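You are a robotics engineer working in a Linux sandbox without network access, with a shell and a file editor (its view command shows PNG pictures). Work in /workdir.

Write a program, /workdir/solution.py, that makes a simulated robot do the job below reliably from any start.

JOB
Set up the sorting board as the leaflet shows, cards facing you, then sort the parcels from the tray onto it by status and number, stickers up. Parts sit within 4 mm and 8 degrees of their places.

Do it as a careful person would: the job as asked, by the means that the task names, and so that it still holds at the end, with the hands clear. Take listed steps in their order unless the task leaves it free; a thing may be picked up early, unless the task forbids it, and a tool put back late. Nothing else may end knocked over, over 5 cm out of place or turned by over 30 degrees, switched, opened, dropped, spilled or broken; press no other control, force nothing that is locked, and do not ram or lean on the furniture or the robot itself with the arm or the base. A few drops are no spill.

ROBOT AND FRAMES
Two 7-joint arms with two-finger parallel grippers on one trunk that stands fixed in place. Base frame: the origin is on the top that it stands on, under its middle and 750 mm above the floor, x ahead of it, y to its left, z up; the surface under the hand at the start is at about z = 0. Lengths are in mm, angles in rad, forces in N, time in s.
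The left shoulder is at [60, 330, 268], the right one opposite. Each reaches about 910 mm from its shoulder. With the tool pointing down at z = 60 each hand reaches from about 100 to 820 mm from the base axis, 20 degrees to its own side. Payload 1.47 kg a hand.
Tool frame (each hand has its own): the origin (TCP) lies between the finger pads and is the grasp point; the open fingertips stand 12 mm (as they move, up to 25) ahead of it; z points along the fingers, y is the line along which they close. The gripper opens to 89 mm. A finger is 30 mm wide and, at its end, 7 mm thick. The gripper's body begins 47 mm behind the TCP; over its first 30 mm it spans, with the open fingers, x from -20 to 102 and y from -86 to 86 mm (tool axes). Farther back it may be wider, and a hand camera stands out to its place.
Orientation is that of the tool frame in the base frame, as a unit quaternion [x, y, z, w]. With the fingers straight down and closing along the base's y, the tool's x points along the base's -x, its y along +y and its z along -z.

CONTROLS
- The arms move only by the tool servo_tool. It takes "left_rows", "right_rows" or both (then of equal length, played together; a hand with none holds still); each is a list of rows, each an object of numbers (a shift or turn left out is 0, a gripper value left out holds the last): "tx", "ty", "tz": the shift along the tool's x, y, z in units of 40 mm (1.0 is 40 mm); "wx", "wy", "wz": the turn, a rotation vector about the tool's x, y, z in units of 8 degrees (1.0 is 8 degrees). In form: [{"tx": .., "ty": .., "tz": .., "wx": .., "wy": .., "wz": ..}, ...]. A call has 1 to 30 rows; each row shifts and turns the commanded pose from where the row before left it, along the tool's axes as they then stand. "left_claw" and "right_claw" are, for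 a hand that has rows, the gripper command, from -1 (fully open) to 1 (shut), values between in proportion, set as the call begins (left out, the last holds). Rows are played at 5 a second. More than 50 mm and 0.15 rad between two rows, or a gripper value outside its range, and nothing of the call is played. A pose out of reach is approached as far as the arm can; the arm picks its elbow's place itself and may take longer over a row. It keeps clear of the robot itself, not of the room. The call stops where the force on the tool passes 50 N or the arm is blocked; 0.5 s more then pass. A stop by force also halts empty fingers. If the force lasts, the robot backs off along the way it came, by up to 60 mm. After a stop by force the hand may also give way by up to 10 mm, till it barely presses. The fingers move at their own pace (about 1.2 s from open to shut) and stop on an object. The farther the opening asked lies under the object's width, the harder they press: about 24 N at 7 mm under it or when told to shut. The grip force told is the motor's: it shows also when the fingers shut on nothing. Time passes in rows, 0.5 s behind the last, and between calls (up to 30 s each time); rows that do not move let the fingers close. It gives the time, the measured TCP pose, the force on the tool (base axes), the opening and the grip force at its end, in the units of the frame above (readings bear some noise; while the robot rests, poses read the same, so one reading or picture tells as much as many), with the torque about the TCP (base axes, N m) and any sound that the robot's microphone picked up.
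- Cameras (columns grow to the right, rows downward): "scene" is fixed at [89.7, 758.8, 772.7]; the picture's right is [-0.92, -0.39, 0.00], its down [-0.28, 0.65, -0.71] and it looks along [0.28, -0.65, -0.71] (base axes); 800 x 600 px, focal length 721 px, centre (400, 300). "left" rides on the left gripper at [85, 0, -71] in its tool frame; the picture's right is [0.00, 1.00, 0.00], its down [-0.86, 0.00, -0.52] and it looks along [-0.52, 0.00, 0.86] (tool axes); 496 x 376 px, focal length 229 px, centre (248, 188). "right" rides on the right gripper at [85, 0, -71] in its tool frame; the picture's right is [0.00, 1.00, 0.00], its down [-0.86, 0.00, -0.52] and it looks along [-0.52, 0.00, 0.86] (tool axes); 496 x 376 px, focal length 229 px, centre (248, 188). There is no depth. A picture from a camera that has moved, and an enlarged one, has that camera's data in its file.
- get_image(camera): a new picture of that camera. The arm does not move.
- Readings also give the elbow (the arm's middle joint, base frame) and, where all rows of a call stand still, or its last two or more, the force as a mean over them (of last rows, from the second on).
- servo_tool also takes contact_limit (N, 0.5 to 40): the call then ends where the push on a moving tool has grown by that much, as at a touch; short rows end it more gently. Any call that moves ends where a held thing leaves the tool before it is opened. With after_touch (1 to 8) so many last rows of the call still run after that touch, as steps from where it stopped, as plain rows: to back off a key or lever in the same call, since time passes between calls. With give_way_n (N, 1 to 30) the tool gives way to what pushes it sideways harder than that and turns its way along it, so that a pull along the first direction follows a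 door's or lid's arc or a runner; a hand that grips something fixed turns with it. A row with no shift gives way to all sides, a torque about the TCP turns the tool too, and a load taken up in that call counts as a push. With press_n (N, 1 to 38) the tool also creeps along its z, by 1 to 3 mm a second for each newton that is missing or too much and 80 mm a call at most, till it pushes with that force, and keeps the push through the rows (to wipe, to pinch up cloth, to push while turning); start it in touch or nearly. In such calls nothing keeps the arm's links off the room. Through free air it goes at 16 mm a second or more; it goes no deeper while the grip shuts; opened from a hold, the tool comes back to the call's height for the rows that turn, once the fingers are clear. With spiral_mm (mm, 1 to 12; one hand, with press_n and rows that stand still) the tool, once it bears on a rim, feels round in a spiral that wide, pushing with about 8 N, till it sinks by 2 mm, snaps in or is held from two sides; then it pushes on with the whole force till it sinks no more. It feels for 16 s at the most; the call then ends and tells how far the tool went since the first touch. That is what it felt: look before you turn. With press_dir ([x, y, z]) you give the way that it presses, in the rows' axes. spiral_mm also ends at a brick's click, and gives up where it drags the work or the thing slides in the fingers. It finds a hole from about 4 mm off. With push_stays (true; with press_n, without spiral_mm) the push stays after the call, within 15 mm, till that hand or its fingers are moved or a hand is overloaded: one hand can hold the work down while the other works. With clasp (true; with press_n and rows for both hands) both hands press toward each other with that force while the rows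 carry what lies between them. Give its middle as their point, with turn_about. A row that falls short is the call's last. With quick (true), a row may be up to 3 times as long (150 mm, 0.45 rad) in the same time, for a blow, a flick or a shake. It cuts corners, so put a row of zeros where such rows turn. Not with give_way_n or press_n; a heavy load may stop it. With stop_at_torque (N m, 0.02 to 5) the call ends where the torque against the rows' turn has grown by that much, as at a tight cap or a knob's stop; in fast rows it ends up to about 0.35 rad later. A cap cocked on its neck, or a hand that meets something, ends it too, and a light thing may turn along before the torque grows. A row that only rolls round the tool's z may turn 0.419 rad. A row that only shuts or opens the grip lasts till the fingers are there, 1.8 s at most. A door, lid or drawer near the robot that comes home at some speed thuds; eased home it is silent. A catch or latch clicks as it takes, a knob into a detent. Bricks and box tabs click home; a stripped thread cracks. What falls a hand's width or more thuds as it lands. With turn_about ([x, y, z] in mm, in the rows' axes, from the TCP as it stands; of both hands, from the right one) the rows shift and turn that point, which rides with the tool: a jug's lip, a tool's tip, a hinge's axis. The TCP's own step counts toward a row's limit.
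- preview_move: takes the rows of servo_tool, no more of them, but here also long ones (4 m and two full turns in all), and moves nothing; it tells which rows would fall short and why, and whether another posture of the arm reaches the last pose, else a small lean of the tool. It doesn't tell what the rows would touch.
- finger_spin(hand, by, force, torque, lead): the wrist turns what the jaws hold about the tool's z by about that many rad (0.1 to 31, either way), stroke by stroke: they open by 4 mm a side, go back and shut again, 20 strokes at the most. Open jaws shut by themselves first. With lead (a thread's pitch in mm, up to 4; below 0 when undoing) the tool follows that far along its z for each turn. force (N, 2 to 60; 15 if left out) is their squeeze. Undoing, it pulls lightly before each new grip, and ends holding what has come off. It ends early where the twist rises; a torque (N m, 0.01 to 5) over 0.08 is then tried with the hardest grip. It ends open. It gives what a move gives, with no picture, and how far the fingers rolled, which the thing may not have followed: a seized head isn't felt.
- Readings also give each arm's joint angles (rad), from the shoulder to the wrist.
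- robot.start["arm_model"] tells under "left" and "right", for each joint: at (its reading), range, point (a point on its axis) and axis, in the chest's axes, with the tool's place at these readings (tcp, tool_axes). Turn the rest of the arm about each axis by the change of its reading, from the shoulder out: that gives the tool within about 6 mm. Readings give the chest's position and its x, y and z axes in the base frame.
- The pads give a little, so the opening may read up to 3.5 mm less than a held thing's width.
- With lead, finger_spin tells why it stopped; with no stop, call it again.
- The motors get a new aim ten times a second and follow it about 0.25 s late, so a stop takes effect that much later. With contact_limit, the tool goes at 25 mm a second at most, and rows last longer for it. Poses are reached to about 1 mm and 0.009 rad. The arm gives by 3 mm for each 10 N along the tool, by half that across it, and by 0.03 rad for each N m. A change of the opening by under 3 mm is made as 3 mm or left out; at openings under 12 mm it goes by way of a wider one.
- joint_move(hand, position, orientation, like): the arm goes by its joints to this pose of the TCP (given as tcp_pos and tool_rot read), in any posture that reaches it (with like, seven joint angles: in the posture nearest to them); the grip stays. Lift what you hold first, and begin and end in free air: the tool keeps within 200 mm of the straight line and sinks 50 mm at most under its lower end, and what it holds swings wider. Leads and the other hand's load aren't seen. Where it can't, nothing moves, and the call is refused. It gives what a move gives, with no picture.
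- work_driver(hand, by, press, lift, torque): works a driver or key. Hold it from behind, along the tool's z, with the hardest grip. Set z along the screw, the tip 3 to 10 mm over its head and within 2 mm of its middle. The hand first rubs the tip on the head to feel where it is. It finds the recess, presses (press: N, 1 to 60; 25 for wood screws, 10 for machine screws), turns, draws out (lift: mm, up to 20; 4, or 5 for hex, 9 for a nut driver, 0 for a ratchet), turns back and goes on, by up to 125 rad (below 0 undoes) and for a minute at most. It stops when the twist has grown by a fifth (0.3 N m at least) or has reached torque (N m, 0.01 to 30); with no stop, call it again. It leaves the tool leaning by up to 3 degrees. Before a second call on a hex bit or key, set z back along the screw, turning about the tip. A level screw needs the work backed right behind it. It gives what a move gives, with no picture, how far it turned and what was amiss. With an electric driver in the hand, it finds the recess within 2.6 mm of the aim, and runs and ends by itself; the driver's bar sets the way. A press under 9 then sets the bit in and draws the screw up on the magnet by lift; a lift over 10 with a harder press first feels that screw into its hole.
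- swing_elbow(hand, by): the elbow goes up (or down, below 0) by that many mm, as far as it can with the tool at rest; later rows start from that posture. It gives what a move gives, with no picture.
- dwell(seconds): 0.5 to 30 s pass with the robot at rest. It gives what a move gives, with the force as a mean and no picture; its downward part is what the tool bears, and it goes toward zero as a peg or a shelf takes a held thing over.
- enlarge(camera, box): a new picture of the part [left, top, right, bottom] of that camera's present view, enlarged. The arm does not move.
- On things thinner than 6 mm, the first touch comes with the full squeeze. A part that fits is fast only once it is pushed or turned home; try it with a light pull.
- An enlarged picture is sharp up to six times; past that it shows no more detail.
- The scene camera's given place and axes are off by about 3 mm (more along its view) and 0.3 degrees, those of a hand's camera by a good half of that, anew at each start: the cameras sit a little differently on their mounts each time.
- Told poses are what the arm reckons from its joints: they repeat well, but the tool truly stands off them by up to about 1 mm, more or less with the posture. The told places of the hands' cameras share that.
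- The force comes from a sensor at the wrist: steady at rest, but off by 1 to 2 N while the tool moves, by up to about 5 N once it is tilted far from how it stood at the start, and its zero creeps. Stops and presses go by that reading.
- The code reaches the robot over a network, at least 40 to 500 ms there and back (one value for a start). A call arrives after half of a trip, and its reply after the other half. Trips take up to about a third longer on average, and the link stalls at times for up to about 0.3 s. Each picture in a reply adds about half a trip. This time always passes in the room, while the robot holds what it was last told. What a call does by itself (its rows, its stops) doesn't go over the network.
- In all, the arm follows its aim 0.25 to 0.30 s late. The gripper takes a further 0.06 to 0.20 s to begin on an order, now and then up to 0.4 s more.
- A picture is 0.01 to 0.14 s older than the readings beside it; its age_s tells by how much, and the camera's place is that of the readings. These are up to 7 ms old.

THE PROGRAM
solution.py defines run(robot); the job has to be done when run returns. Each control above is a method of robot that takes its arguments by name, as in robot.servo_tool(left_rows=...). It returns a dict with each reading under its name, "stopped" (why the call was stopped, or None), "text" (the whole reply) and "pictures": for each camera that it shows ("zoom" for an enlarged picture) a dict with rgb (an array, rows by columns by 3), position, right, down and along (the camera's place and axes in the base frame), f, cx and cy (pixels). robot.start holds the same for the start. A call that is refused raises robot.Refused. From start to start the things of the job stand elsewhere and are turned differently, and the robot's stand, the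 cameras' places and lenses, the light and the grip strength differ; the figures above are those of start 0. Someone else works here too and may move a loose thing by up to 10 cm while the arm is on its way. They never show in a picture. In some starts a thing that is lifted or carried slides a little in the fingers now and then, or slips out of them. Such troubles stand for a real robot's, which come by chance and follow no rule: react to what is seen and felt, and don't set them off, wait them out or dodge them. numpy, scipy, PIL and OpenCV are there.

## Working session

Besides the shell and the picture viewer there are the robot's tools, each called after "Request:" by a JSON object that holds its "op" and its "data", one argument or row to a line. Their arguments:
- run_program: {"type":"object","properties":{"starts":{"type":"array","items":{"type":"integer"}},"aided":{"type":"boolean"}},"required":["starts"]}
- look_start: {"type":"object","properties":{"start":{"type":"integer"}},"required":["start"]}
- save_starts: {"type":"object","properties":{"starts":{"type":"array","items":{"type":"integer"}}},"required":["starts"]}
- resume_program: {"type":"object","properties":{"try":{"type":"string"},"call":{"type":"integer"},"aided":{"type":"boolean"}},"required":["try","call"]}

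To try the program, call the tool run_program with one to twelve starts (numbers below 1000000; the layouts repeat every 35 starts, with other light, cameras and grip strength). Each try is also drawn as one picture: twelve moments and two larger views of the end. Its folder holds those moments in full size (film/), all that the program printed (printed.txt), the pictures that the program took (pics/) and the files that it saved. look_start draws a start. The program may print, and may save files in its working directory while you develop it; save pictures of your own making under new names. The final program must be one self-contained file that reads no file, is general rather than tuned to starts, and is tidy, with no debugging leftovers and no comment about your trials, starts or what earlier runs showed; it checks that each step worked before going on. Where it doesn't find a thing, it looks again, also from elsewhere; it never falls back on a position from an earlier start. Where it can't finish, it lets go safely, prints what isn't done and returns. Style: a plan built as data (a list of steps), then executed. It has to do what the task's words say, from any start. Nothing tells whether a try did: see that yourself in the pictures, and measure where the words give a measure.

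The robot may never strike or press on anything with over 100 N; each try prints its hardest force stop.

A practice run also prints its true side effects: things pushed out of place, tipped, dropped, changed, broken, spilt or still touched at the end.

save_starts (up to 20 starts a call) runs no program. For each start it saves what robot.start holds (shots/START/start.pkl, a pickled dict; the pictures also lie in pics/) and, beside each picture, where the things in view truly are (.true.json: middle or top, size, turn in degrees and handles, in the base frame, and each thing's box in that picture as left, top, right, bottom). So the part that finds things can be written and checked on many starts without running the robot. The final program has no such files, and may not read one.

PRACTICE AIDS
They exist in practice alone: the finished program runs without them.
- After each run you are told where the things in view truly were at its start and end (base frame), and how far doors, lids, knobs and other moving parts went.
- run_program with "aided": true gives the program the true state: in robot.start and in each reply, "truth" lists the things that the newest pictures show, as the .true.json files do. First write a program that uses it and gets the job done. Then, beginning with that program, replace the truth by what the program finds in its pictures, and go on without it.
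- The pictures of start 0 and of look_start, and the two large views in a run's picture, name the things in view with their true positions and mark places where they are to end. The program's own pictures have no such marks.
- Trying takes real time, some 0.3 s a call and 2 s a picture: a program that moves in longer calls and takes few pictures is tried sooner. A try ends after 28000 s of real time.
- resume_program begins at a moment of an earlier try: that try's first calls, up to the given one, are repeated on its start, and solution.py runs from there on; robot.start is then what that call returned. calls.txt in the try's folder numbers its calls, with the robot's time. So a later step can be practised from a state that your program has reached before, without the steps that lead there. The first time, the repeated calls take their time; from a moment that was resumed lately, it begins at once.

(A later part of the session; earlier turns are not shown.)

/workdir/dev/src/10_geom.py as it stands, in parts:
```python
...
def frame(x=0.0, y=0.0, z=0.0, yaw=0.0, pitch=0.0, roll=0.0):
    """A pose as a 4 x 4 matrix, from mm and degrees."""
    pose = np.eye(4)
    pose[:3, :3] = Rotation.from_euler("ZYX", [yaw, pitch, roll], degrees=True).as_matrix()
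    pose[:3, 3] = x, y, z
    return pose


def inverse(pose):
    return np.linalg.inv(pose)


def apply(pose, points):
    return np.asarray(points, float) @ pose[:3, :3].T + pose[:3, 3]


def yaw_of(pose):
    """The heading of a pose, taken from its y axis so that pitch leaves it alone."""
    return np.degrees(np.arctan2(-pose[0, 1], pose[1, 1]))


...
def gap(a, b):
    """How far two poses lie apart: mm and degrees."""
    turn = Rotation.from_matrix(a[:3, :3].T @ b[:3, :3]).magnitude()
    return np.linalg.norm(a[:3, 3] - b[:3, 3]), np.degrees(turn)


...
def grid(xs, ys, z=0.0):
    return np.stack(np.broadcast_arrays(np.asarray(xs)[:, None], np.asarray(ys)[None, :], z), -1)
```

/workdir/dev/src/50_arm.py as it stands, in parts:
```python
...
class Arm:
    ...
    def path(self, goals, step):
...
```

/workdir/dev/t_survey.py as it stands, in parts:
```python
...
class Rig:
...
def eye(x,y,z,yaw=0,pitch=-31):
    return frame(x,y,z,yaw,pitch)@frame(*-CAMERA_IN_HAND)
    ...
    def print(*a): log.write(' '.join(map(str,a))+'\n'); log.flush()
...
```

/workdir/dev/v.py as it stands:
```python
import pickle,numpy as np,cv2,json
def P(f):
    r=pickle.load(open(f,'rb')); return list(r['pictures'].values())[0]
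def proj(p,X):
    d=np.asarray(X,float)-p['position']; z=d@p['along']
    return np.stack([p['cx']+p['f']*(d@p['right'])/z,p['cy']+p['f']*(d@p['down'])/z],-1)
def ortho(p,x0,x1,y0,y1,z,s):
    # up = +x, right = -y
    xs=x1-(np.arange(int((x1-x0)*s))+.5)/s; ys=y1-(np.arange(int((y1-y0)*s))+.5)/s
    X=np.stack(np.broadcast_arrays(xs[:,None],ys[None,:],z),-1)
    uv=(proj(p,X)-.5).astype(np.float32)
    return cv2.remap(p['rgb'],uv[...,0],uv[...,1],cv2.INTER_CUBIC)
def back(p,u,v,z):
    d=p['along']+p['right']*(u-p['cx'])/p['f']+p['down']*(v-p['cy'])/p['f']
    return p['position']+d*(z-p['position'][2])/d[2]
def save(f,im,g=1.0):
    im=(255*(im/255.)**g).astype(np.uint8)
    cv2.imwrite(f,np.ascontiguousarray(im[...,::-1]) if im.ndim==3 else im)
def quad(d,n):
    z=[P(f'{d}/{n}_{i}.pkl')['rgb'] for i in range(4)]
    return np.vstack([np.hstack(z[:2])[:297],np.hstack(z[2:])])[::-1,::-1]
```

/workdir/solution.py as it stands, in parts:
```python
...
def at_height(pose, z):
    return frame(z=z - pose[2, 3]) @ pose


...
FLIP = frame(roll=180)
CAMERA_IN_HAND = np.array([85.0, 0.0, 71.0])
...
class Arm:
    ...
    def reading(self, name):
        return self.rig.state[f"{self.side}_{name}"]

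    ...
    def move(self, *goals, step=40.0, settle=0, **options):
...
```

Request:
{"op": "run_program", "data": {
  "starts": [6,10,14,25,46,8],
  "aided": true
}}

```text
start 6: the program ran to its end; ended at 43 s after 34 calls; force stops 0; side effects: none; picture: runs/009_start6/film.png
truly, at the start (base frame, mm): sorting board middle [310.0, 28.0, 16.0], turned 1.0 degrees; short divider middle [329.0, -276.0, 31.0], turned -85.0 degrees; short divider middle [332.0, -310.0, 31.0], turned -85.0 degrees; short divider middle [334.0, -344.0, 31.0], turned -85.0 degrees; short divider middle [337.0, -377.0, 31.0], turned -85.0 degrees; short divider middle [340.0, -411.0, 31.0], turned -85.0 degrees; lane card middle [542.0, -371.0, 43.0], turned -85.0 degrees; lane card middle [497.0, -287.0, 43.0], turned -85.0 degrees; lane card middle [535.0, -284.0, 43.0], turned -85.0 degrees; lane card middle [504.0, -374.0, 43.0], turned -85.0 degrees; small parcel middle [461.0, 293.0, 25.0], turned -91.0 degrees; small parcel middle [249.0, 449.0, 22.0], turned -86.0 degrees; small parcel middle [249.0, 293.0, 28.0], turned -91.0 degrees; small parcel middle [656.0, 406.0, 21.0], turned -22.0 degrees; small parcel middle [461.0, 527.0, 21.0], turned -93.0 degrees; small parcel middle [355.0, 449.0, 27.0], turned -88.0 degrees
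truly, at the end (base frame, mm): sorting board middle [310.0, 28.0, 16.0], turned 1.0 degrees; short divider middle [329.0, -276.0, 31.0], turned -85.0 degrees; short divider middle [332.0, -310.0, 31.0], turned -85.0 degrees; short divider middle [334.0, -344.0, 31.0], turned -85.0 degrees; short divider middle [337.0, -377.0, 31.0], turned -85.0 degrees; short divider middle [340.0, -411.0, 31.0], turned -85.0 degrees; lane card middle [542.0, -371.0, 43.0], turned -85.0 degrees; lane card middle [497.0, -287.0, 43.0], turned -85.0 degrees; lane card middle [535.0, -284.0, 43.0], turned -85.0 degrees; lane card middle [504.0, -374.0, 43.0], turned -85.0 degrees; small parcel middle [461.0, 293.0, 25.0], turned -91.0 degrees; small parcel middle [249.0, 449.0, 22.0], turned -86.0 degrees; small parcel middle [249.0, 293.0, 28.0], turned -91.0 degrees; small parcel middle [355.0, 449.0, 27.0], turned -88.0 degrees; small parcel middle [355.0, 371.0, 24.0], turned -91.0 degrees; small parcel middle [355.0, 527.0, 20.0], turned -93.0 degrees

start 10: the program ran to its end; ended at 44 s after 34 calls; force stops 0; side effects: none; picture: runs/009_start10/film.png
truly, at the start (base frame, mm): sorting board middle [349.0, 52.0, 16.0], turned -90.0 degrees; short divider middle [337.0, -218.0, 31.0], turned -92.0 degrees; short divider middle [336.0, -252.0, 31.0], turned -92.0 degrees; short divider middle [334.0, -286.0, 31.0], turned -92.0 degrees; short divider middle [333.0, -320.0, 31.0], turned -92.0 degrees; short divider middle [332.0, -354.0, 31.0], turned -92.0 degrees; lane card middle [537.0, -338.0, 43.0], turned -92.0 degrees; lane card middle [503.0, -249.0, 43.0], turned -92.0 degrees; lane card middle [541.0, -250.0, 43.0], turned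 -92.0 degrees; lane card middle [499.0, -337.0, 43.0], turned -92.0 degrees; small parcel middle [461.0, 343.0, 25.0], turned -91.0 degrees; small parcel middle [249.0, 499.0, 22.0], turned -86.0 degrees; small parcel middle [249.0, 343.0, 28.0], turned -91.0 degrees; small parcel middle [461.0, 421.0, 25.0], turned -94.0 degrees; small parcel middle [461.0, 577.0, 21.0], turned -93.0 degrees; small parcel middle [355.0, 499.0, 27.0], turned -88.0 degrees
truly, at the end (base frame, mm): sorting board middle [349.0, 52.0, 16.0], turned -90.0 degrees; short divider middle [337.0, -218.0, 31.0], turned -92.0 degrees; short divider middle [336.0, -252.0, 31.0], turned -92.0 degrees; short divider middle [334.0, -286.0, 31.0], turned -92.0 degrees; short divider middle [333.0, -320.0, 31.0], turned -92.0 degrees; short divider middle [332.0, -354.0, 31.0], turned -92.0 degrees; lane card middle [537.0, -338.0, 43.0], turned -92.0 degrees; lane card middle [503.0, -249.0, 43.0], turned -92.0 degrees; lane card middle [541.0, -250.0, 43.0], turned -92.0 degrees; lane card middle [499.0, -337.0, 43.0], turned -92.0 degrees; small parcel middle [461.0, 343.0, 25.0], turned -91.0 degrees; small parcel middle [249.0, 499.0, 22.0], turned -86.0 degrees; small parcel middle [249.0, 343.0, 28.0], turned -91.0 degrees; small parcel middle [461.0, 421.0, 25.0], turned -94.0 degrees; small parcel middle [461.0, 577.0, 21.0], turned -93.0 degrees; small parcel middle [355.0, 499.0, 27.0], turned -88.0 degrees

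start 14: the program ran to its end; ended at 41 s after 34 calls; force stops 0; side effects: none; picture: runs/009_start14/film.png
truly, at the start (base frame, mm): sorting board middle [326.0, -186.0, 16.0], turned -91.0 degrees; short divider middle [282.0, -456.0, 31.0], turned -91.0 degrees; short divider middle [281.0, -490.0, 31.0], turned -91.0 degrees; short divider middle [281.0, -524.0, 31.0], turned -91.0 degrees; short divider middle [280.0, -558.0, 31.0], turned -91.0 degrees; short divider middle [280.0, -592.0, 31.0], turned -91.0 degrees; lane card middle [485.0, -570.0, 43.0], turned -91.0 degrees; lane card middle [448.0, -482.0, 43.0], turned -91.0 degrees; lane card middle [486.0, -482.0, 43.0], turned -91.0 degrees; lane card middle [447.0, -570.0, 43.0], turned -91.0 degrees; small parcel middle [461.0, 93.0, 25.0], turned -91.0 degrees; small parcel middle [249.0, 249.0, 22.0], turned -86.0 degrees; small parcel middle [249.0, 93.0, 28.0], turned -91.0 degrees; small parcel middle [564.0, 221.0, 21.0], turned -151.0 degrees; small parcel middle [461.0, 327.0, 21.0], turned -93.0 degrees; small parcel middle [355.0, 249.0, 27.0], turned -88.0 degrees
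truly, at the end (base frame, mm): sorting board middle [326.0, -186.0, 16.0], turned -91.0 degrees; short divider middle [282.0, -456.0, 31.0], turned -91.0 degrees; short divider middle [281.0, -490.0, 31.0], turned -91.0 degrees; short divider middle [281.0, -524.0, 31.0], turned -91.0 degrees; short divider middle [280.0, -558.0, 31.0], turned -91.0 degrees; short divider middle [280.0, -592.0, 31.0], turned -91.0 degrees; lane card middle [485.0, -570.0, 43.0], turned -91.0 degrees; lane card middle [448.0, -482.0, 43.0], turned -91.0 degrees; lane card middle [486.0, -482.0, 43.0], turned -91.0 degrees; lane card middle [447.0, -570.0, 43.0], turned -91.0 degrees; small parcel middle [461.0, 93.0, 25.0], turned -91.0 degrees; small parcel middle [249.0, 249.0, 22.0], turned -86.0 degrees; small parcel middle [249.0, 93.0, 28.0], turned -91.0 degrees; small parcel middle [564.0, 221.0, 21.0], turned -151.0 degrees; small parcel middle [461.0, 327.0, 21.0], turned -93.0 degrees; small parcel middle [355.0, 249.0, 27.0], turned -88.0 degrees

start 25: the program ran to its end; ended at 35 s after 34 calls; force stops 0; side effects: none; picture: runs/009_start25/film.png
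truly, at the start (base frame, mm): sorting board middle [327.0, 7.0, 16.0], turned -90.0 degrees; short divider middle [350.0, -257.0, 31.0], turned -93.0 degrees; short divider middle [348.0, -291.0, 31.0], turned -93.0 degrees; short divider middle [347.0, -325.0, 31.0], turned -93.0 degrees; short divider middle [345.0, -359.0, 31.0], turned -93.0 degrees; short divider middle [343.0, -393.0, 31.0], turned -93.0 degrees; lane card middle [549.0, -380.0, 43.0], turned -93.0 degrees; lane card middle [516.0, -290.0, 43.0], turned -93.0 degrees; lane card middle [554.0, -292.0, 43.0], turned -93.0 degrees; lane card middle [511.0, -378.0, 43.0], turned -93.0 degrees; small parcel middle [461.0, 293.0, 25.0], turned -91.0 degrees; small parcel middle [249.0, 449.0, 22.0], turned -86.0 degrees; small parcel middle [249.0, 293.0, 28.0], turned -91.0 degrees; small parcel middle [559.0, 417.0, 21.0], turned -167.0 degrees; small parcel middle [461.0, 527.0, 21.0], turned -93.0 degrees; small parcel middle [355.0, 449.0, 27.0], turned -88.0 degrees
truly, at the end (base frame, mm): sorting board middle [327.0, 7.0, 16.0], turned -90.0 degrees; short divider middle [350.0, -257.0, 31.0], turned -93.0 degrees; short divider middle [348.0, -291.0, 31.0], turned -93.0 degrees; short divider middle [347.0, -325.0, 31.0], turned -93.0 degrees; short divider middle [345.0, -359.0, 31.0], turned -93.0 degrees; short divider middle [343.0, -393.0, 31.0], turned -93.0 degrees; lane card middle [549.0, -380.0, 43.0], turned -93.0 degrees; lane card middle [516.0, -290.0, 43.0], turned -93.0 degrees; lane card middle [554.0, -292.0, 43.0], turned -93.0 degrees; lane card middle [511.0, -378.0, 43.0], turned -93.0 degrees; small parcel middle [461.0, 293.0, 25.0], turned -91.0 degrees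; small parcel middle [249.0, 449.0, 22.0], turned -86.0 degrees; small parcel middle [249.0, 293.0, 28.0], turned -91.0 degrees; small parcel middle [559.0, 417.0, 21.0], turned -167.0 degrees; small parcel middle [461.0, 527.0, 21.0], turned -93.0 degrees; small parcel middle [355.0, 449.0, 27.0], turned -88.0 degrees

start 46: the program ran to its end; ended at 39 s after 34 calls; force stops 0; side effects: none; picture: runs/009_start46/film.png
truly, at the start (base frame, mm): sorting board middle [285.0, -5.0, 16.0], turned 2.0 degrees; short divider middle [320.0, -268.0, 31.0], turned -85.0 degrees; short divider middle [323.0, -302.0, 31.0], turned -85.0 degrees; short divider middle [326.0, -336.0, 31.0], turned -85.0 degrees; short divider middle [328.0, -370.0, 31.0], turned -85.0 degrees; short divider middle [331.0, -403.0, 31.0], turned -85.0 degrees; lane card middle [533.0, -363.0, 43.0], turned -85.0 degrees; lane card middle [488.0, -278.0, 43.0], turned -85.0 degrees; lane card middle [526.0, -275.0, 43.0], turned -85.0 degrees; lane card middle [496.0, -366.0, 43.0], turned -85.0 degrees; small parcel middle [461.0, 293.0, 25.0], turned -91.0 degrees; small parcel middle [249.0, 449.0, 22.0], turned -86.0 degrees; small parcel middle [249.0, 293.0, 28.0], turned -91.0 degrees; small parcel middle [461.0, 371.0, 25.0], turned -94.0 degrees; small parcel middle [461.0, 527.0, 21.0], turned -93.0 degrees; small parcel middle [355.0, 449.0, 27.0], turned -88.0 degrees
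truly, at the end (base frame, mm): sorting board middle [285.0, -5.0, 16.0], turned 2.0 degrees; short divider middle [320.0, -268.0, 31.0], turned -85.0 degrees; short divider middle [323.0, -302.0, 31.0], turned -85.0 degrees; short divider middle [326.0, -336.0, 31.0], turned -85.0 degrees; short divider middle [328.0, -370.0, 31.0], turned -85.0 degrees; short divider middle [331.0, -403.0, 31.0], turned -85.0 degrees; lane card middle [533.0, -363.0, 43.0], turned -85.0 degrees; lane card middle [488.0, -278.0, 43.0], turned -85.0 degrees; lane card middle [526.0, -275.0, 43.0], turned -85.0 degrees; lane card middle [496.0, -366.0, 43.0], turned -85.0 degrees; small parcel middle [461.0, 293.0, 25.0], turned -91.0 degrees; small parcel middle [249.0, 449.0, 22.0], turned -86.0 degrees; small parcel middle [249.0, 293.0, 28.0], turned -91.0 degrees; small parcel middle [461.0, 371.0, 25.0], turned -94.0 degrees; small parcel middle [461.0, 527.0, 21.0], turned -93.0 degrees; small parcel middle [355.0, 449.0, 27.0], turned -88.0 degrees

start 8: the program ran to its end; ended at 37 s after 34 calls; force stops 0; side effects: none; picture: runs/009_start8/film.png
truly, at the start (base frame, mm): sorting board middle [348.0, 8.0, 16.0], turned -88.0 degrees; short divider middle [321.0, -278.0, 31.0], turned -87.0 degrees; short divider middle [322.0, -312.0, 31.0], turned -87.0 degrees; short divider middle [324.0, -346.0, 31.0], turned -87.0 degrees; short divider middle [326.0, -380.0, 31.0], turned -87.0 degrees; short divider middle [327.0, -414.0, 31.0], turned -87.0 degrees; lane card middle [531.0, -381.0, 43.0], turned -87.0 degrees; lane card middle [489.0, -294.0, 43.0], turned -87.0 degrees; lane card middle [527.0, -293.0, 43.0], turned -87.0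 degrees; lane card middle [493.0, -382.0, 43.0], turned -87.0 degrees; small parcel middle [461.0, 293.0, 25.0], turned -91.0 degrees; small parcel middle [249.0, 449.0, 22.0], turned -86.0 degrees; small parcel middle [249.0, 293.0, 28.0], turned -91.0 degrees; small parcel middle [461.0, 371.0, 25.0], turned -94.0 degrees; small parcel middle [461.0, 527.0, 21.0], turned -93.0 degrees; small parcel middle [355.0, 449.0, 27.0], turned -88.0 degrees
truly, at the end (base frame, mm): sorting board middle [348.0, 8.0, 16.0], turned -88.0 degrees; short divider middle [321.0, -278.0, 31.0], turned -87.0 degrees; short divider middle [322.0, -312.0, 31.0], turned -87.0 degrees; short divider middle [324.0, -346.0, 31.0], turned -87.0 degrees; short divider middle [326.0, -380.0, 31.0], turned -87.0 degrees; short divider middle [327.0, -414.0, 31.0], turned -87.0 degrees; lane card middle [531.0, -381.0, 43.0], turned -87.0 degrees; lane card middle [489.0, -294.0, 43.0], turned -87.0 degrees; lane card middle [527.0, -293.0, 43.0], turned -87.0 degrees; lane card middle [493.0, -382.0, 43.0], turned -87.0 degrees; small parcel middle [461.0, 293.0, 25.0], turned -91.0 degrees; small parcel middle [249.0, 449.0, 22.0], turned -86.0 degrees; small parcel middle [249.0, 293.0, 28.0], turned -91.0 degrees; small parcel middle [461.0, 371.0, 25.0], turned -94.0 degrees; small parcel middle [355.0, 449.0, 27.0], turned -88.0 degrees; small parcel middle [355.0, 371.0, 24.0], turned -91.0 degrees
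```

```bash
cd /workdir; head -4 runs/009_start46/log.txt; python3 -c "
import sys; sys.path.insert(0,'dev')
from v import *
S=[6,10,14,25,46,8]
f=lambda s,n:P(f'runs/009_start{s}/{n}.pkl')['rgb']
a=np.hstack([f(s,'P3')[30:346,98:398] for s in S[:6]])
b=np.hstack([cv2.resize(f(s,n),(450,341),interpolation=cv2.INTER_AREA) for s,n in [(14,'L'),(6,'L'),(10,'RB'),(14,'R')]])
c=np.hstack([cv2.resize(f(s,n),(450,341),interpolation=cv2.INTER_AREA) for s,n in [(25,'cards'),(6,'cards2'),(10,'cards2'),(8,'PM')]])
save('dev/a.png',np.vstack([a,b,c]))
"
```

```text
left [0.6 0.4] None [2.159, 0.73, -2.51, 2.128, 0.408, 1.634, -0.449] [-5.2, 177.0, 515.1]
10.3 None
[0.0, -0.529, 0.002, 2.154, 0.0, 1.515, 0.003] [-43.0, 330.2, 546.7] [0.6 0.2]
right [0.8 0.2] None [-0.082, -0.531, 0.059, 2.154, 0.031, 1.517, -0.031] [-42.9, -318.8, 547.0]
```

View /workdir/dev/a.png

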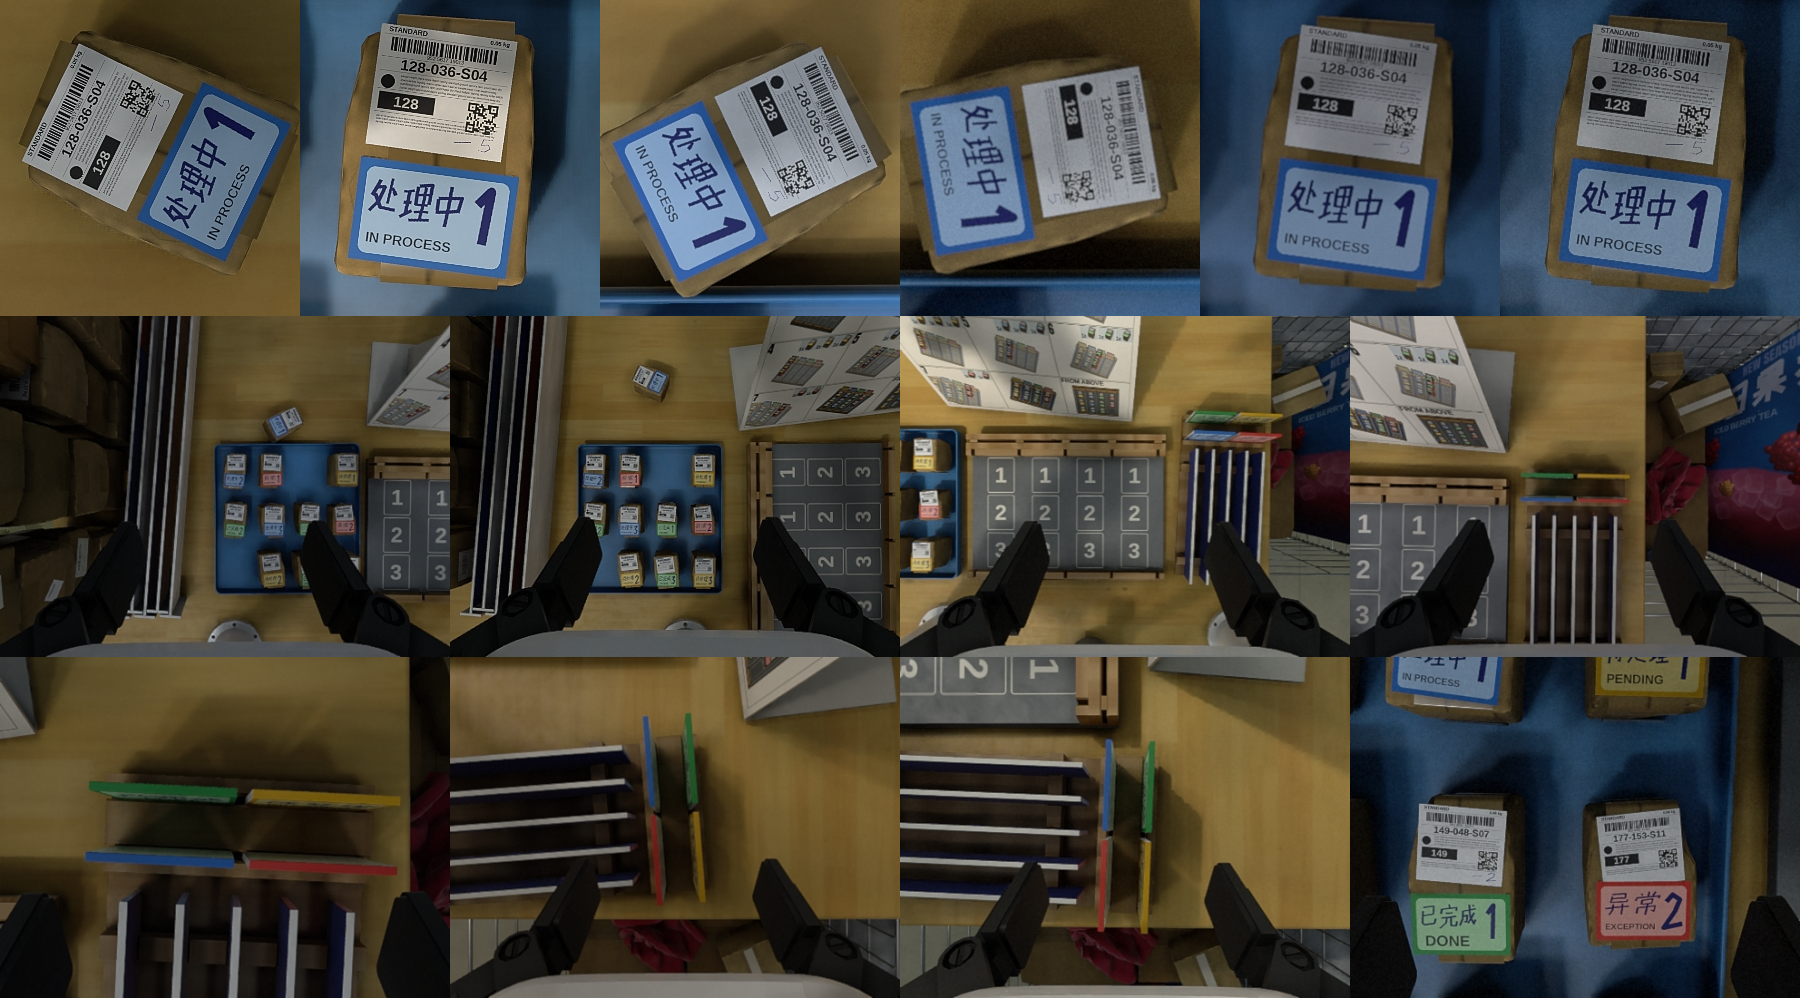

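```bash
cd /workdir; cat > dev/src/20_view.py <<'E'

# ---------------------------------------------------------------- pictures

@dataclass
class View:
    """A picture with the pose (axes right, down, along) and the lens of its camera."""
    rgb: np.ndarray
    pose: np.ndarray
    f: float
    centre: np.ndarray

    @classmethod
    def of(cls, picture, mount=np.eye(4)):
        pose = frame(*picture["position"])
        axes = np.column_stack([picture["right"], picture["down"], picture["along"]])
        pose[:3, :3] = Rotation.from_matrix(axes).as_matrix()
        rgb = np.asarray(picture["rgb"], np.float32)
        return cls(rgb, pose @ mount, picture["f"], np.array([picture["cx"], picture["cy"]]))

    @property
    def origin(self):
        return self.pose[:3, 3]

    def project(self, points):
        local = apply(inverse(self.pose), points)
        return self.centre + self.f * local[..., :2] / np.maximum(local[..., 2:], 1.0)

    def sample(self, points):
        """The colours seen toward these points; NaN outside the picture."""
        pixels = np.clip(self.project(points) - 0.5, -99, 9999).astype(np.float32)
        flat = pixels.reshape(len(pixels), -1, 2)
        colours = cv2.remap(self.rgb, flat, None, cv2.INTER_LINEAR, borderValue=(np.nan,) * 3)
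        return colours.reshape(*pixels.shape[:-1], 3)

    def cast(self, points, plane):
        """Where the lines of sight through these points meet the xy plane of a pose."""
        rays = np.asarray(points) - self.origin
        return self.origin + rays * ((plane[:3, 3] - self.origin) @ plane[:3, 2] / (rays @ plane[:3, 2]))[..., None]


class Chart:
    """A view redrawn to scale on the xy plane of a pose: rows run along x, columns along y."""

    def __init__(self, view, plane, half_x, half_y, pitch):
        self.plane, self.pitch, self.corner = plane, pitch, -np.array([half_x, half_y], float)
        points = grid(np.arange(-half_x, half_x + 1e-6, pitch), np.arange(-half_y, half_y + 1e-6, pitch))
        colours = view.sample(apply(plane, points))
        self.seen = np.isfinite(colours[..., 0])
        self.rgb = np.nan_to_num(colours)

    def pose_at(self, row, column, yaw=0.0):
        return self.plane @ frame(*(self.corner + self.pitch * np.array([row, column])), yaw=yaw)

    def blobs(self, mask, least_area):
        """Each patch of a mask as a rectangle: pose (x lengthwise), length, width, how full it is."""
        for contour in cv2.findContours(mask.astype(np.uint8), cv2.RETR_LIST, cv2.CHAIN_APPROX_SIMPLE)[0]:
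            if -cv2.contourArea(contour, oriented=True) * self.pitch ** 2 < least_area:
                continue
            corners = cv2.boxPoints(cv2.minAreaRect(contour))[:, ::-1]
            short, long = sorted((corners[1] - corners[0], corners[2] - corners[1]), key=np.linalg.norm)
            length, width = np.linalg.norm(long), np.linalg.norm(short)
            pose = self.pose_at(*corners.mean(0), np.degrees(np.arctan2(long[1], long[0])))
            full = cv2.contourArea(cv2.convexHull(contour)) / (length * width)
            yield pose, (length + 1) * self.pitch, (width + 1) * self.pitch, full


def paleness(rgb):
    """High on white and pastel, low on dark or strong colours; light and shade only add to it."""
    return np.log(rgb.min(-1) + 12)


@dataclass
class Lines:
    """Short pieces of straight line on a thing: middles, directions across and along."""
    points: np.ndarray
    across: np.ndarray
    along: np.ndarray

    @classmethod
    def rectangle(cls, length, width, spacing, margin):
        """The outline of a rectangle, with the cross directions pointing outward."""
        pieces = []
        for (out, side, half, span), sign in product(((0, 1, length / 2, width), (1, 0, width / 2, length)), (-1, 1)):
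            across, along = sign * np.eye(3)[out], np.eye(3)[side]
            end = max(span / 2 - margin, 0.5)
            pieces += [(across * half + along * at, across, along)
                       for at in np.linspace(-end, end, max(3, int(2 * end / spacing) + 1))]
        return cls(*map(np.array, zip(*pieces)))

    @classmethod
    def join(cls, many):
        return cls(*(np.concatenate(arrays) for arrays in zip(*((m.points, m.across, m.along) for m in many))))

    def moved(self, pose):
        return Lines(apply(pose, self.points), self.across @ pose[:3, :3].T, self.along @ pose[:3, :3].T)

    def __getitem__(self, chosen):
        return Lines(self.points[chosen], self.across[chosen], self.along[chosen])

    def __len__(self):
        return len(self.points)


@dataclass
class Sighting:
    """Pieces of line on a thing, and the lines of sight along which a camera saw them."""
    lines: Lines
    camera: np.ndarray
    rays: np.ndarray

    def misses(self, pose, mount=np.eye(4)):
        """By how many mm each line of sight passes its line, were the thing at this pose."""
        camera = inverse(pose) @ self.camera @ mount
        normals = np.cross(self.rays @ camera[:3, :3].T, self.lines.along)
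        return ((self.lines.points - camera[:3, 3]) * normals).sum(1) / np.linalg.norm(normals, axis=1)


PROBE_STEP = 0.1


def probe(view, pose, lines, reach, run, score):
    """Searches across each piece of line, up to `reach` mm, for the place that scores best above 0."""
    offsets = np.arange(-reach - 3, reach + 3.01, PROBE_STEP)
    placed = lines.moved(pose)
    across = placed.points[:, None] + offsets[:, None] * placed.across[:, None]
    strips = across[:, :, None] + np.linspace(-run / 2, run / 2, 7)[:, None] * placed.along[:, None, None]
    scores = np.nan_to_num(score(view.sample(strips).mean(2)), nan=-1)
    scores[:, np.abs(offsets) > reach] = -1
    rows, best = np.arange(len(lines)), scores.argmax(1)
    found = (scores[rows, best] > 0) & (scores[rows, best - 1] > -1) & (scores[rows, best + 1] > -1)
    return Sighting(lines[found], view.pose, apply(inverse(view.pose), across[rows, best][found]))


def smoothed(profiles, mm, order=0):
    return gaussian_filter1d(profiles, mm / PROBE_STEP, axis=1, order=order, truncate=3) / PROBE_STEP ** order


def beside(profiles, mm):
    return np.roll(profiles, -round(mm / PROBE_STEP), axis=1)


def white_line(colours):
    level = smoothed(np.log(colours.mean(-1) + 5), 0.5)
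    before, after = beside(level, -2.5), beside(level, 2.5)
    height = level - (before + after) / 2
    return np.where(np.abs(before - after) < 0.7 * height, height - 0.1, -0.5)


def falling(feature, least):
    """Scores the edge where a feature of the colour falls off outward by at least so much a mm."""
    return lambda colours: -smoothed(feature(colours), 0.4, order=1) - least


def refit(pose, sightings, slack):
    """The pose that suits the sightings; slack says how freely x, y, z, yaw, pitch and roll may change."""
    slack = np.asarray(slack, float)

    def errors(change):
        moved = pose @ frame(*(change * slack))
        return np.concatenate([s.misses(moved) for s in sightings] + [0.1 * change])

    change = least_squares(errors, np.zeros(6), loss="soft_l1", f_scale=0.2, max_nfev=30).x
    change = least_squares(errors, change, loss="cauchy", f_scale=0.2, max_nfev=30).x
    return pose @ frame(*(change * slack))


def agreeing(sighting, pose, within=0.5):
    return sighting.lines[np.abs(sighting.misses(pose)) < within]

E
cat > dev/src/30_board.py <<'E'

# ---------------------------------------------------------------- finding the board

PRINT = Lines.join([Lines.rectangle(*BOX, 10, 9).moved(frame(x, y, MAT_Z)) for x in ROW_X for y in LANE_Y])


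def fit_board(view, board, reaches=(2.5, 1.0)):
    """The board as this view shows it, and the sighting of the printed lines that bear it out."""
    for reach in reaches:
        sighting = probe(view, board, PRINT, reach, 8, white_line)
        board = refit(board, [sighting], (5, 5, 1, 1, 0.1, 0.1))
    good = np.abs(sighting.misses(board)) < 0.4
    return board, Sighting(sighting.lines[good], sighting.camera, sighting.rays[good])


def search_board(view):
    """Looks for the printed boxes anywhere and at any heading; None if they aren't there."""
    chart = Chart(view, frame(350, 0, MAT_Z), 450, 650, 1.0)
    thin = cv2.morphologyEx(cv2.GaussianBlur(paleness(chart.rgb), (0, 0), 0.8), cv2.MORPH_TOPHAT, np.ones((6, 6)))
    grey = np.ptp(chart.rgb, axis=2) < 0.3 * chart.rgb.max(2)
    marks = cv2.GaussianBlur(np.clip(thin * grey, 0, 0.25), (0, 0), 2.0)[::3, ::3]
    guesses = []
    for yaw in np.arange(0, 180, 1.5):
        stencil = np.zeros((481, 481), np.float32)
        lines = PRINT.moved(frame(240, 240, yaw=yaw) @ frame(-ROW_X[1]))
        for a, b in zip(lines.points - 6 * lines.along, lines.points + 6 * lines.along):
            cv2.line(stencil, (round(a[1]), round(a[0])), (round(b[1]), round(b[0])), 1.0, 3)
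        stencil = cv2.GaussianBlur(stencil, (0, 0), 1.5)[::3, ::3]
        stencil -= cv2.GaussianBlur(stencil, (0, 0), 4)
        _, score, _, (column, row) = cv2.minMaxLoc(cv2.filter2D(marks, -1, stencil / np.linalg.norm(stencil)))
        guesses.append((score, chart.pose_at(row, column, yaw) @ frame(-ROW_X[1], 0, -MAT_Z)))
    board, sighting = fit_board(view, max(guesses, key=lambda guess: guess[0])[1], (3.4, 2.5, 1.0))
    if len(sighting.lines) < 0.4 * len(PRINT):
        return None
    turned = board @ frame(2 * ROW_X[1], yaw=180)
    return max((board, turned), key=lambda pose: numbering_match(view, pose))


def numbering_match(view, board):
    """How well the boxes read 1, 2, 3 from the card rail on, were the board at this pose."""
    return sum(digit_scores(paleness(Chart(view, board @ frame(x, y, MAT_Z), 24, 20, 0.5).rgb))[row]
               for row, x in enumerate(ROW_X) for y in LANE_Y)

E
cat > dev/src/05_const.py <<'E'

# ---------------------------------------------------------------- the kit (mm)

# The board's frame lies under its middle, with x toward the card rail.
MAT_Z = 12.0
BOX = (77.0, 59.0)
ROW_X = (72.0, -12.0, -96.0)
LANE_Y = (150.0, 50.0, -50.0, -150.0)
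STICKER = (27.0, 41.0)
HUES = {"yellow": 47, "blue": 215, "green": 135, "red": 0}

E
cat > dev/t1.py <<'E'
import sys,glob,time; sys.path.insert(0,'dev')
from v import P,save
exec(''.join(open(f).read() for f in sorted(glob.glob('dev/src/*.py'))))
# raw sticker candidates
ims=[];seen=[]
truth={(461,293):47,(249,449):40,(249,293):52,(461,371):45,(461,527):38,(355,449):50,(355,371):44,(355,527):36}
for f in [f'runs/005_start16/tray_{i}.pkl' for i in range(4)]+['runs/009_start8/P0.pkl','runs/009_start8/P3.pkl','runs/009_start8/PM.pkl','runs/009_start8/L_0.pkl']:
    v=View.of(P(f)); ch=Chart(v,frame(400,400,45),300,300,.5); pal=cv2.GaussianBlur(paleness(ch.rgb),(0,0),.7)
    for t in np.arange(3,5.6,.1):
        for pose,l,w,full in ch.blobs(pal>t,400):
            if 33<l<43 and 20<w<28 and full>.88 and all(gap(pose,s)[0]>15 for s in seen):
                seen.append(pose); pose=pose@frame(yaw=90)
                if pose[0,0]<0: pose=pose@frame(yaw=180)
                z=[z for k,z in truth.items() if np.hypot(k[0]-20-pose[0,3],k[1]-pose[1,3])<20]
                z=z[0] if z else 45.1
                pose[:3,3]=v.cast(pose[:3,3],frame(z=z))
                s=probe(v,pose,Lines.rectangle(w,l,3,5),1.5,3,falling(lambda c:c.min(-1),1))
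                q=apply(inverse(pose),v.cast(apply(v.pose,s.rays),pose)); d=(q*s.lines.across).sum(1)
                e=[np.median(d[s.lines.across@a>.5]) for a in ([1,0,0],[-1,0,0],[0,1,0],[0,-1,0])]
                print(f[-12:],np.round(pose[:3,3],1),round(yaw_of(pose),1),round(l,1),round(w,1),np.round([e[0]+e[1],e[2]+e[3]],2))
                c=Chart(v,pose@frame(20),44,32,.22).rgb[::-1,::-1]; c=c/np.percentile(c,99)*240
                ims.append(np.clip(c,0,255))
ims+= [ims[0]*0]*(12-len(ims))
save('dev/a.png',np.vstack([np.hstack(ims[:6]),np.hstack(ims[6:12])]))
E
python3 dev/t1.py
```

```text
6/tray_0.pkl [233.4 292.1  52. ] -0.0 40.0 25.0 [23.1 38.2]
6/tray_0.pkl [343.  296.8  45.1] -0.0 38.0 23.5 [22.2 36.8]
6/tray_0.pkl [338. 371.  44.] -0.0 39.0 24.0 [23.  38.2]
6/tray_0.pkl [230.1 368.8  45.1] -0.0 40.0 24.5 [23.3 38.8]
6/tray_1.pkl [339.7 448.9  50. ] -0.0 40.0 24.5 [23.  38.2]
6/tray_1.pkl [335.3 529.6  36. ] -6.3 38.1 23.5 [23.07 38.3 ]
6/tray_1.pkl [229.8 448.3  40. ] 5.7 38.7 24.0 [23.03 38.26]
6/tray_2.pkl [445.2 372.2  45. ] -7.6 39.7 24.4 [23.09 38.29]
6/tray_2.pkl [445.9 292.7  47. ] -1.5 39.2 23.9 [23.18 38.24]
6/tray_3.pkl [443.  529.2  38. ] -4.8 38.5 23.9 [23.17 38.23]
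6/tray_3.pkl [443.2 449.7  45.1] -0.0 39.0 24.0 [22.85 37.8 ]
```

View /workdir/dev/a.png

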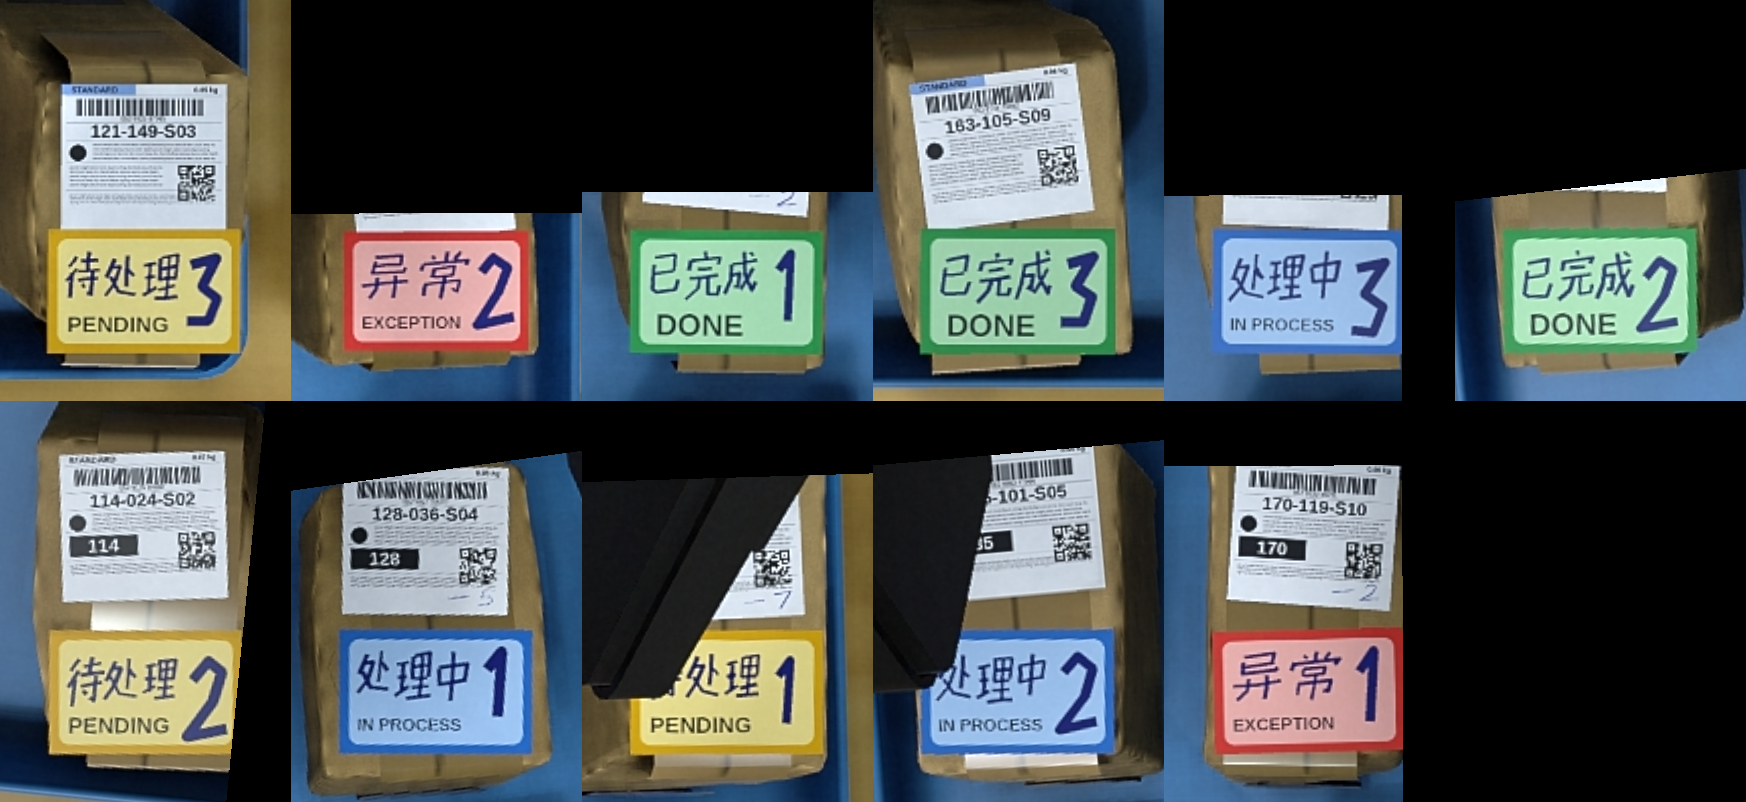

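```bash
cd /workdir; cat > dev/t_reach.py <<'E'
class Rig:
    def __init__(s,robot): s.robot=robot; s.state=robot.start
def eye(x,y,z,yaw=0,pitch=-31):
    return frame(x,y,z,yaw,pitch)@frame(*-CAMERA_IN_HAND)
def run(robot):
    log=open('log.txt','w')
    def print(*a): log.write(' '.join(map(str,a))+'\n'); log.flush()
    rig=Rig(robot); L,R=Arm(rig,'left'),Arm(rig,'right')
    def go(a,*g):
        a.move(*g,settle=2); print(a.side[0],g[-1][:3,3].round(),round(yaw_of(g[-1])),np.round(gap(a.pose,g[-1]),1),rig.state['stopped'],np.round(a.reading('joint angles'),2),np.round(a.reading('elbow')),rig.state['t'],[l for l in rig.state['text'].split('\n') if 'hand' in l])
        if gap(a.pose,a.aim)[0]>4: a.aim=a.pose
    def reset(a):
        go(a,at_height(a.aim,300),frame(380,330*a.sign,360))
        rig.state=robot.joint_move(hand=a.side,position=a.aim[:3,3].tolist(),orientation=Rotation.from_matrix((a.aim@FLIP)[:3,:3]).as_quat().tolist(),like=[0,-.53,0,2.15,0,1.52,0])
    reset(L);reset(R)
    for x,y in [(249,293),(249,343),(199,293),(199,343),(199,371),(199,421)]:
        go(L,eye(x,y,230)); go(L,frame(x,y,130)); go(L,frame(x,y,72))
        print(robot.preview_move(left_rows=[{'tz':1}])['text'])
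        go(L,frame(x,y,130),frame(300,100,130)); reset(L)
    go(R,frame(520,210,160,90)); go(R,frame(530,230,160,90)); go(R,frame(500,150,160,90)); go(R,frame(110,28,120,90));go(R,frame(85,60,90,90))
E
cat dev/src/*.py dev/t_reach.py > solution.py
```

```text
(no output)
```

Request:
{"op": "run_program", "data": {
  "starts": [29],
  "aided": true
}}

```text
start 29: the program ran to its end; ended at 112 s after 51 calls; force stops 0; side effects: none; picture: runs/010_start29/film.png
truly, at the start (base frame, mm): sorting board middle [298.0, 4.0, 16.0], turned -87.0 degrees; short divider middle [297.0, -268.0, 31.0], turned -91.0 degrees; short divider middle [297.0, -302.0, 31.0], turned -91.0 degrees; short divider middle [296.0, -336.0, 31.0], turned -91.0 degrees; short divider middle [296.0, -370.0, 31.0], turned -91.0 degrees; short divider middle [295.0, -404.0, 31.0], turned -91.0 degrees; lane card middle [501.0, -383.0, 43.0], turned -91.0 degrees; lane card middle [464.0, -295.0, 43.0], turned -91.0 degrees; lane card middle [502.0, -295.0, 43.0], turned -91.0 degrees; lane card middle [463.0, -383.0, 43.0], turned -91.0 degrees; small parcel middle [411.0, 293.0, 25.0], turned -91.0 degrees; small parcel middle [199.0, 449.0, 22.0], turned -86.0 degrees; small parcel middle [199.0, 293.0, 28.0], turned -91.0 degrees; small parcel middle [411.0, 371.0, 25.0], turned -94.0 degrees; small parcel middle [411.0, 527.0, 21.0], turned -93.0 degrees; small parcel middle [305.0, 449.0, 27.0], turned -88.0 degrees
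truly, at the end (base frame, mm): sorting board middle [298.0, 4.0, 16.0], turned -87.0 degrees; short divider middle [297.0, -268.0, 31.0], turned -91.0 degrees; short divider middle [297.0, -302.0, 31.0], turned -91.0 degrees; short divider middle [296.0, -336.0, 31.0], turned -91.0 degrees; short divider middle [296.0, -370.0, 31.0], turned -91.0 degrees; short divider middle [295.0, -404.0, 31.0], turned -91.0 degrees; lane card middle [501.0, -383.0, 43.0], turned -91.0 degrees; lane card middle [464.0, -295.0, 43.0], turned -91.0 degrees; lane card middle [502.0, -295.0, 43.0], turned -91.0 degrees; lane card middle [463.0, -383.0, 43.0], turned -91.0 degrees; small parcel middle [411.0, 293.0, 25.0], turned -91.0 degrees; small parcel middle [199.0, 449.0, 22.0], turned -86.0 degrees; small parcel middle [199.0, 293.0, 28.0], turned -91.0 degrees; small parcel middle [411.0, 371.0, 25.0], turned -94.0 degrees; small parcel middle [411.0, 527.0, 21.0], turned -93.0 degrees; small parcel middle [305.0, 449.0, 27.0], turned -88.0 degrees
```

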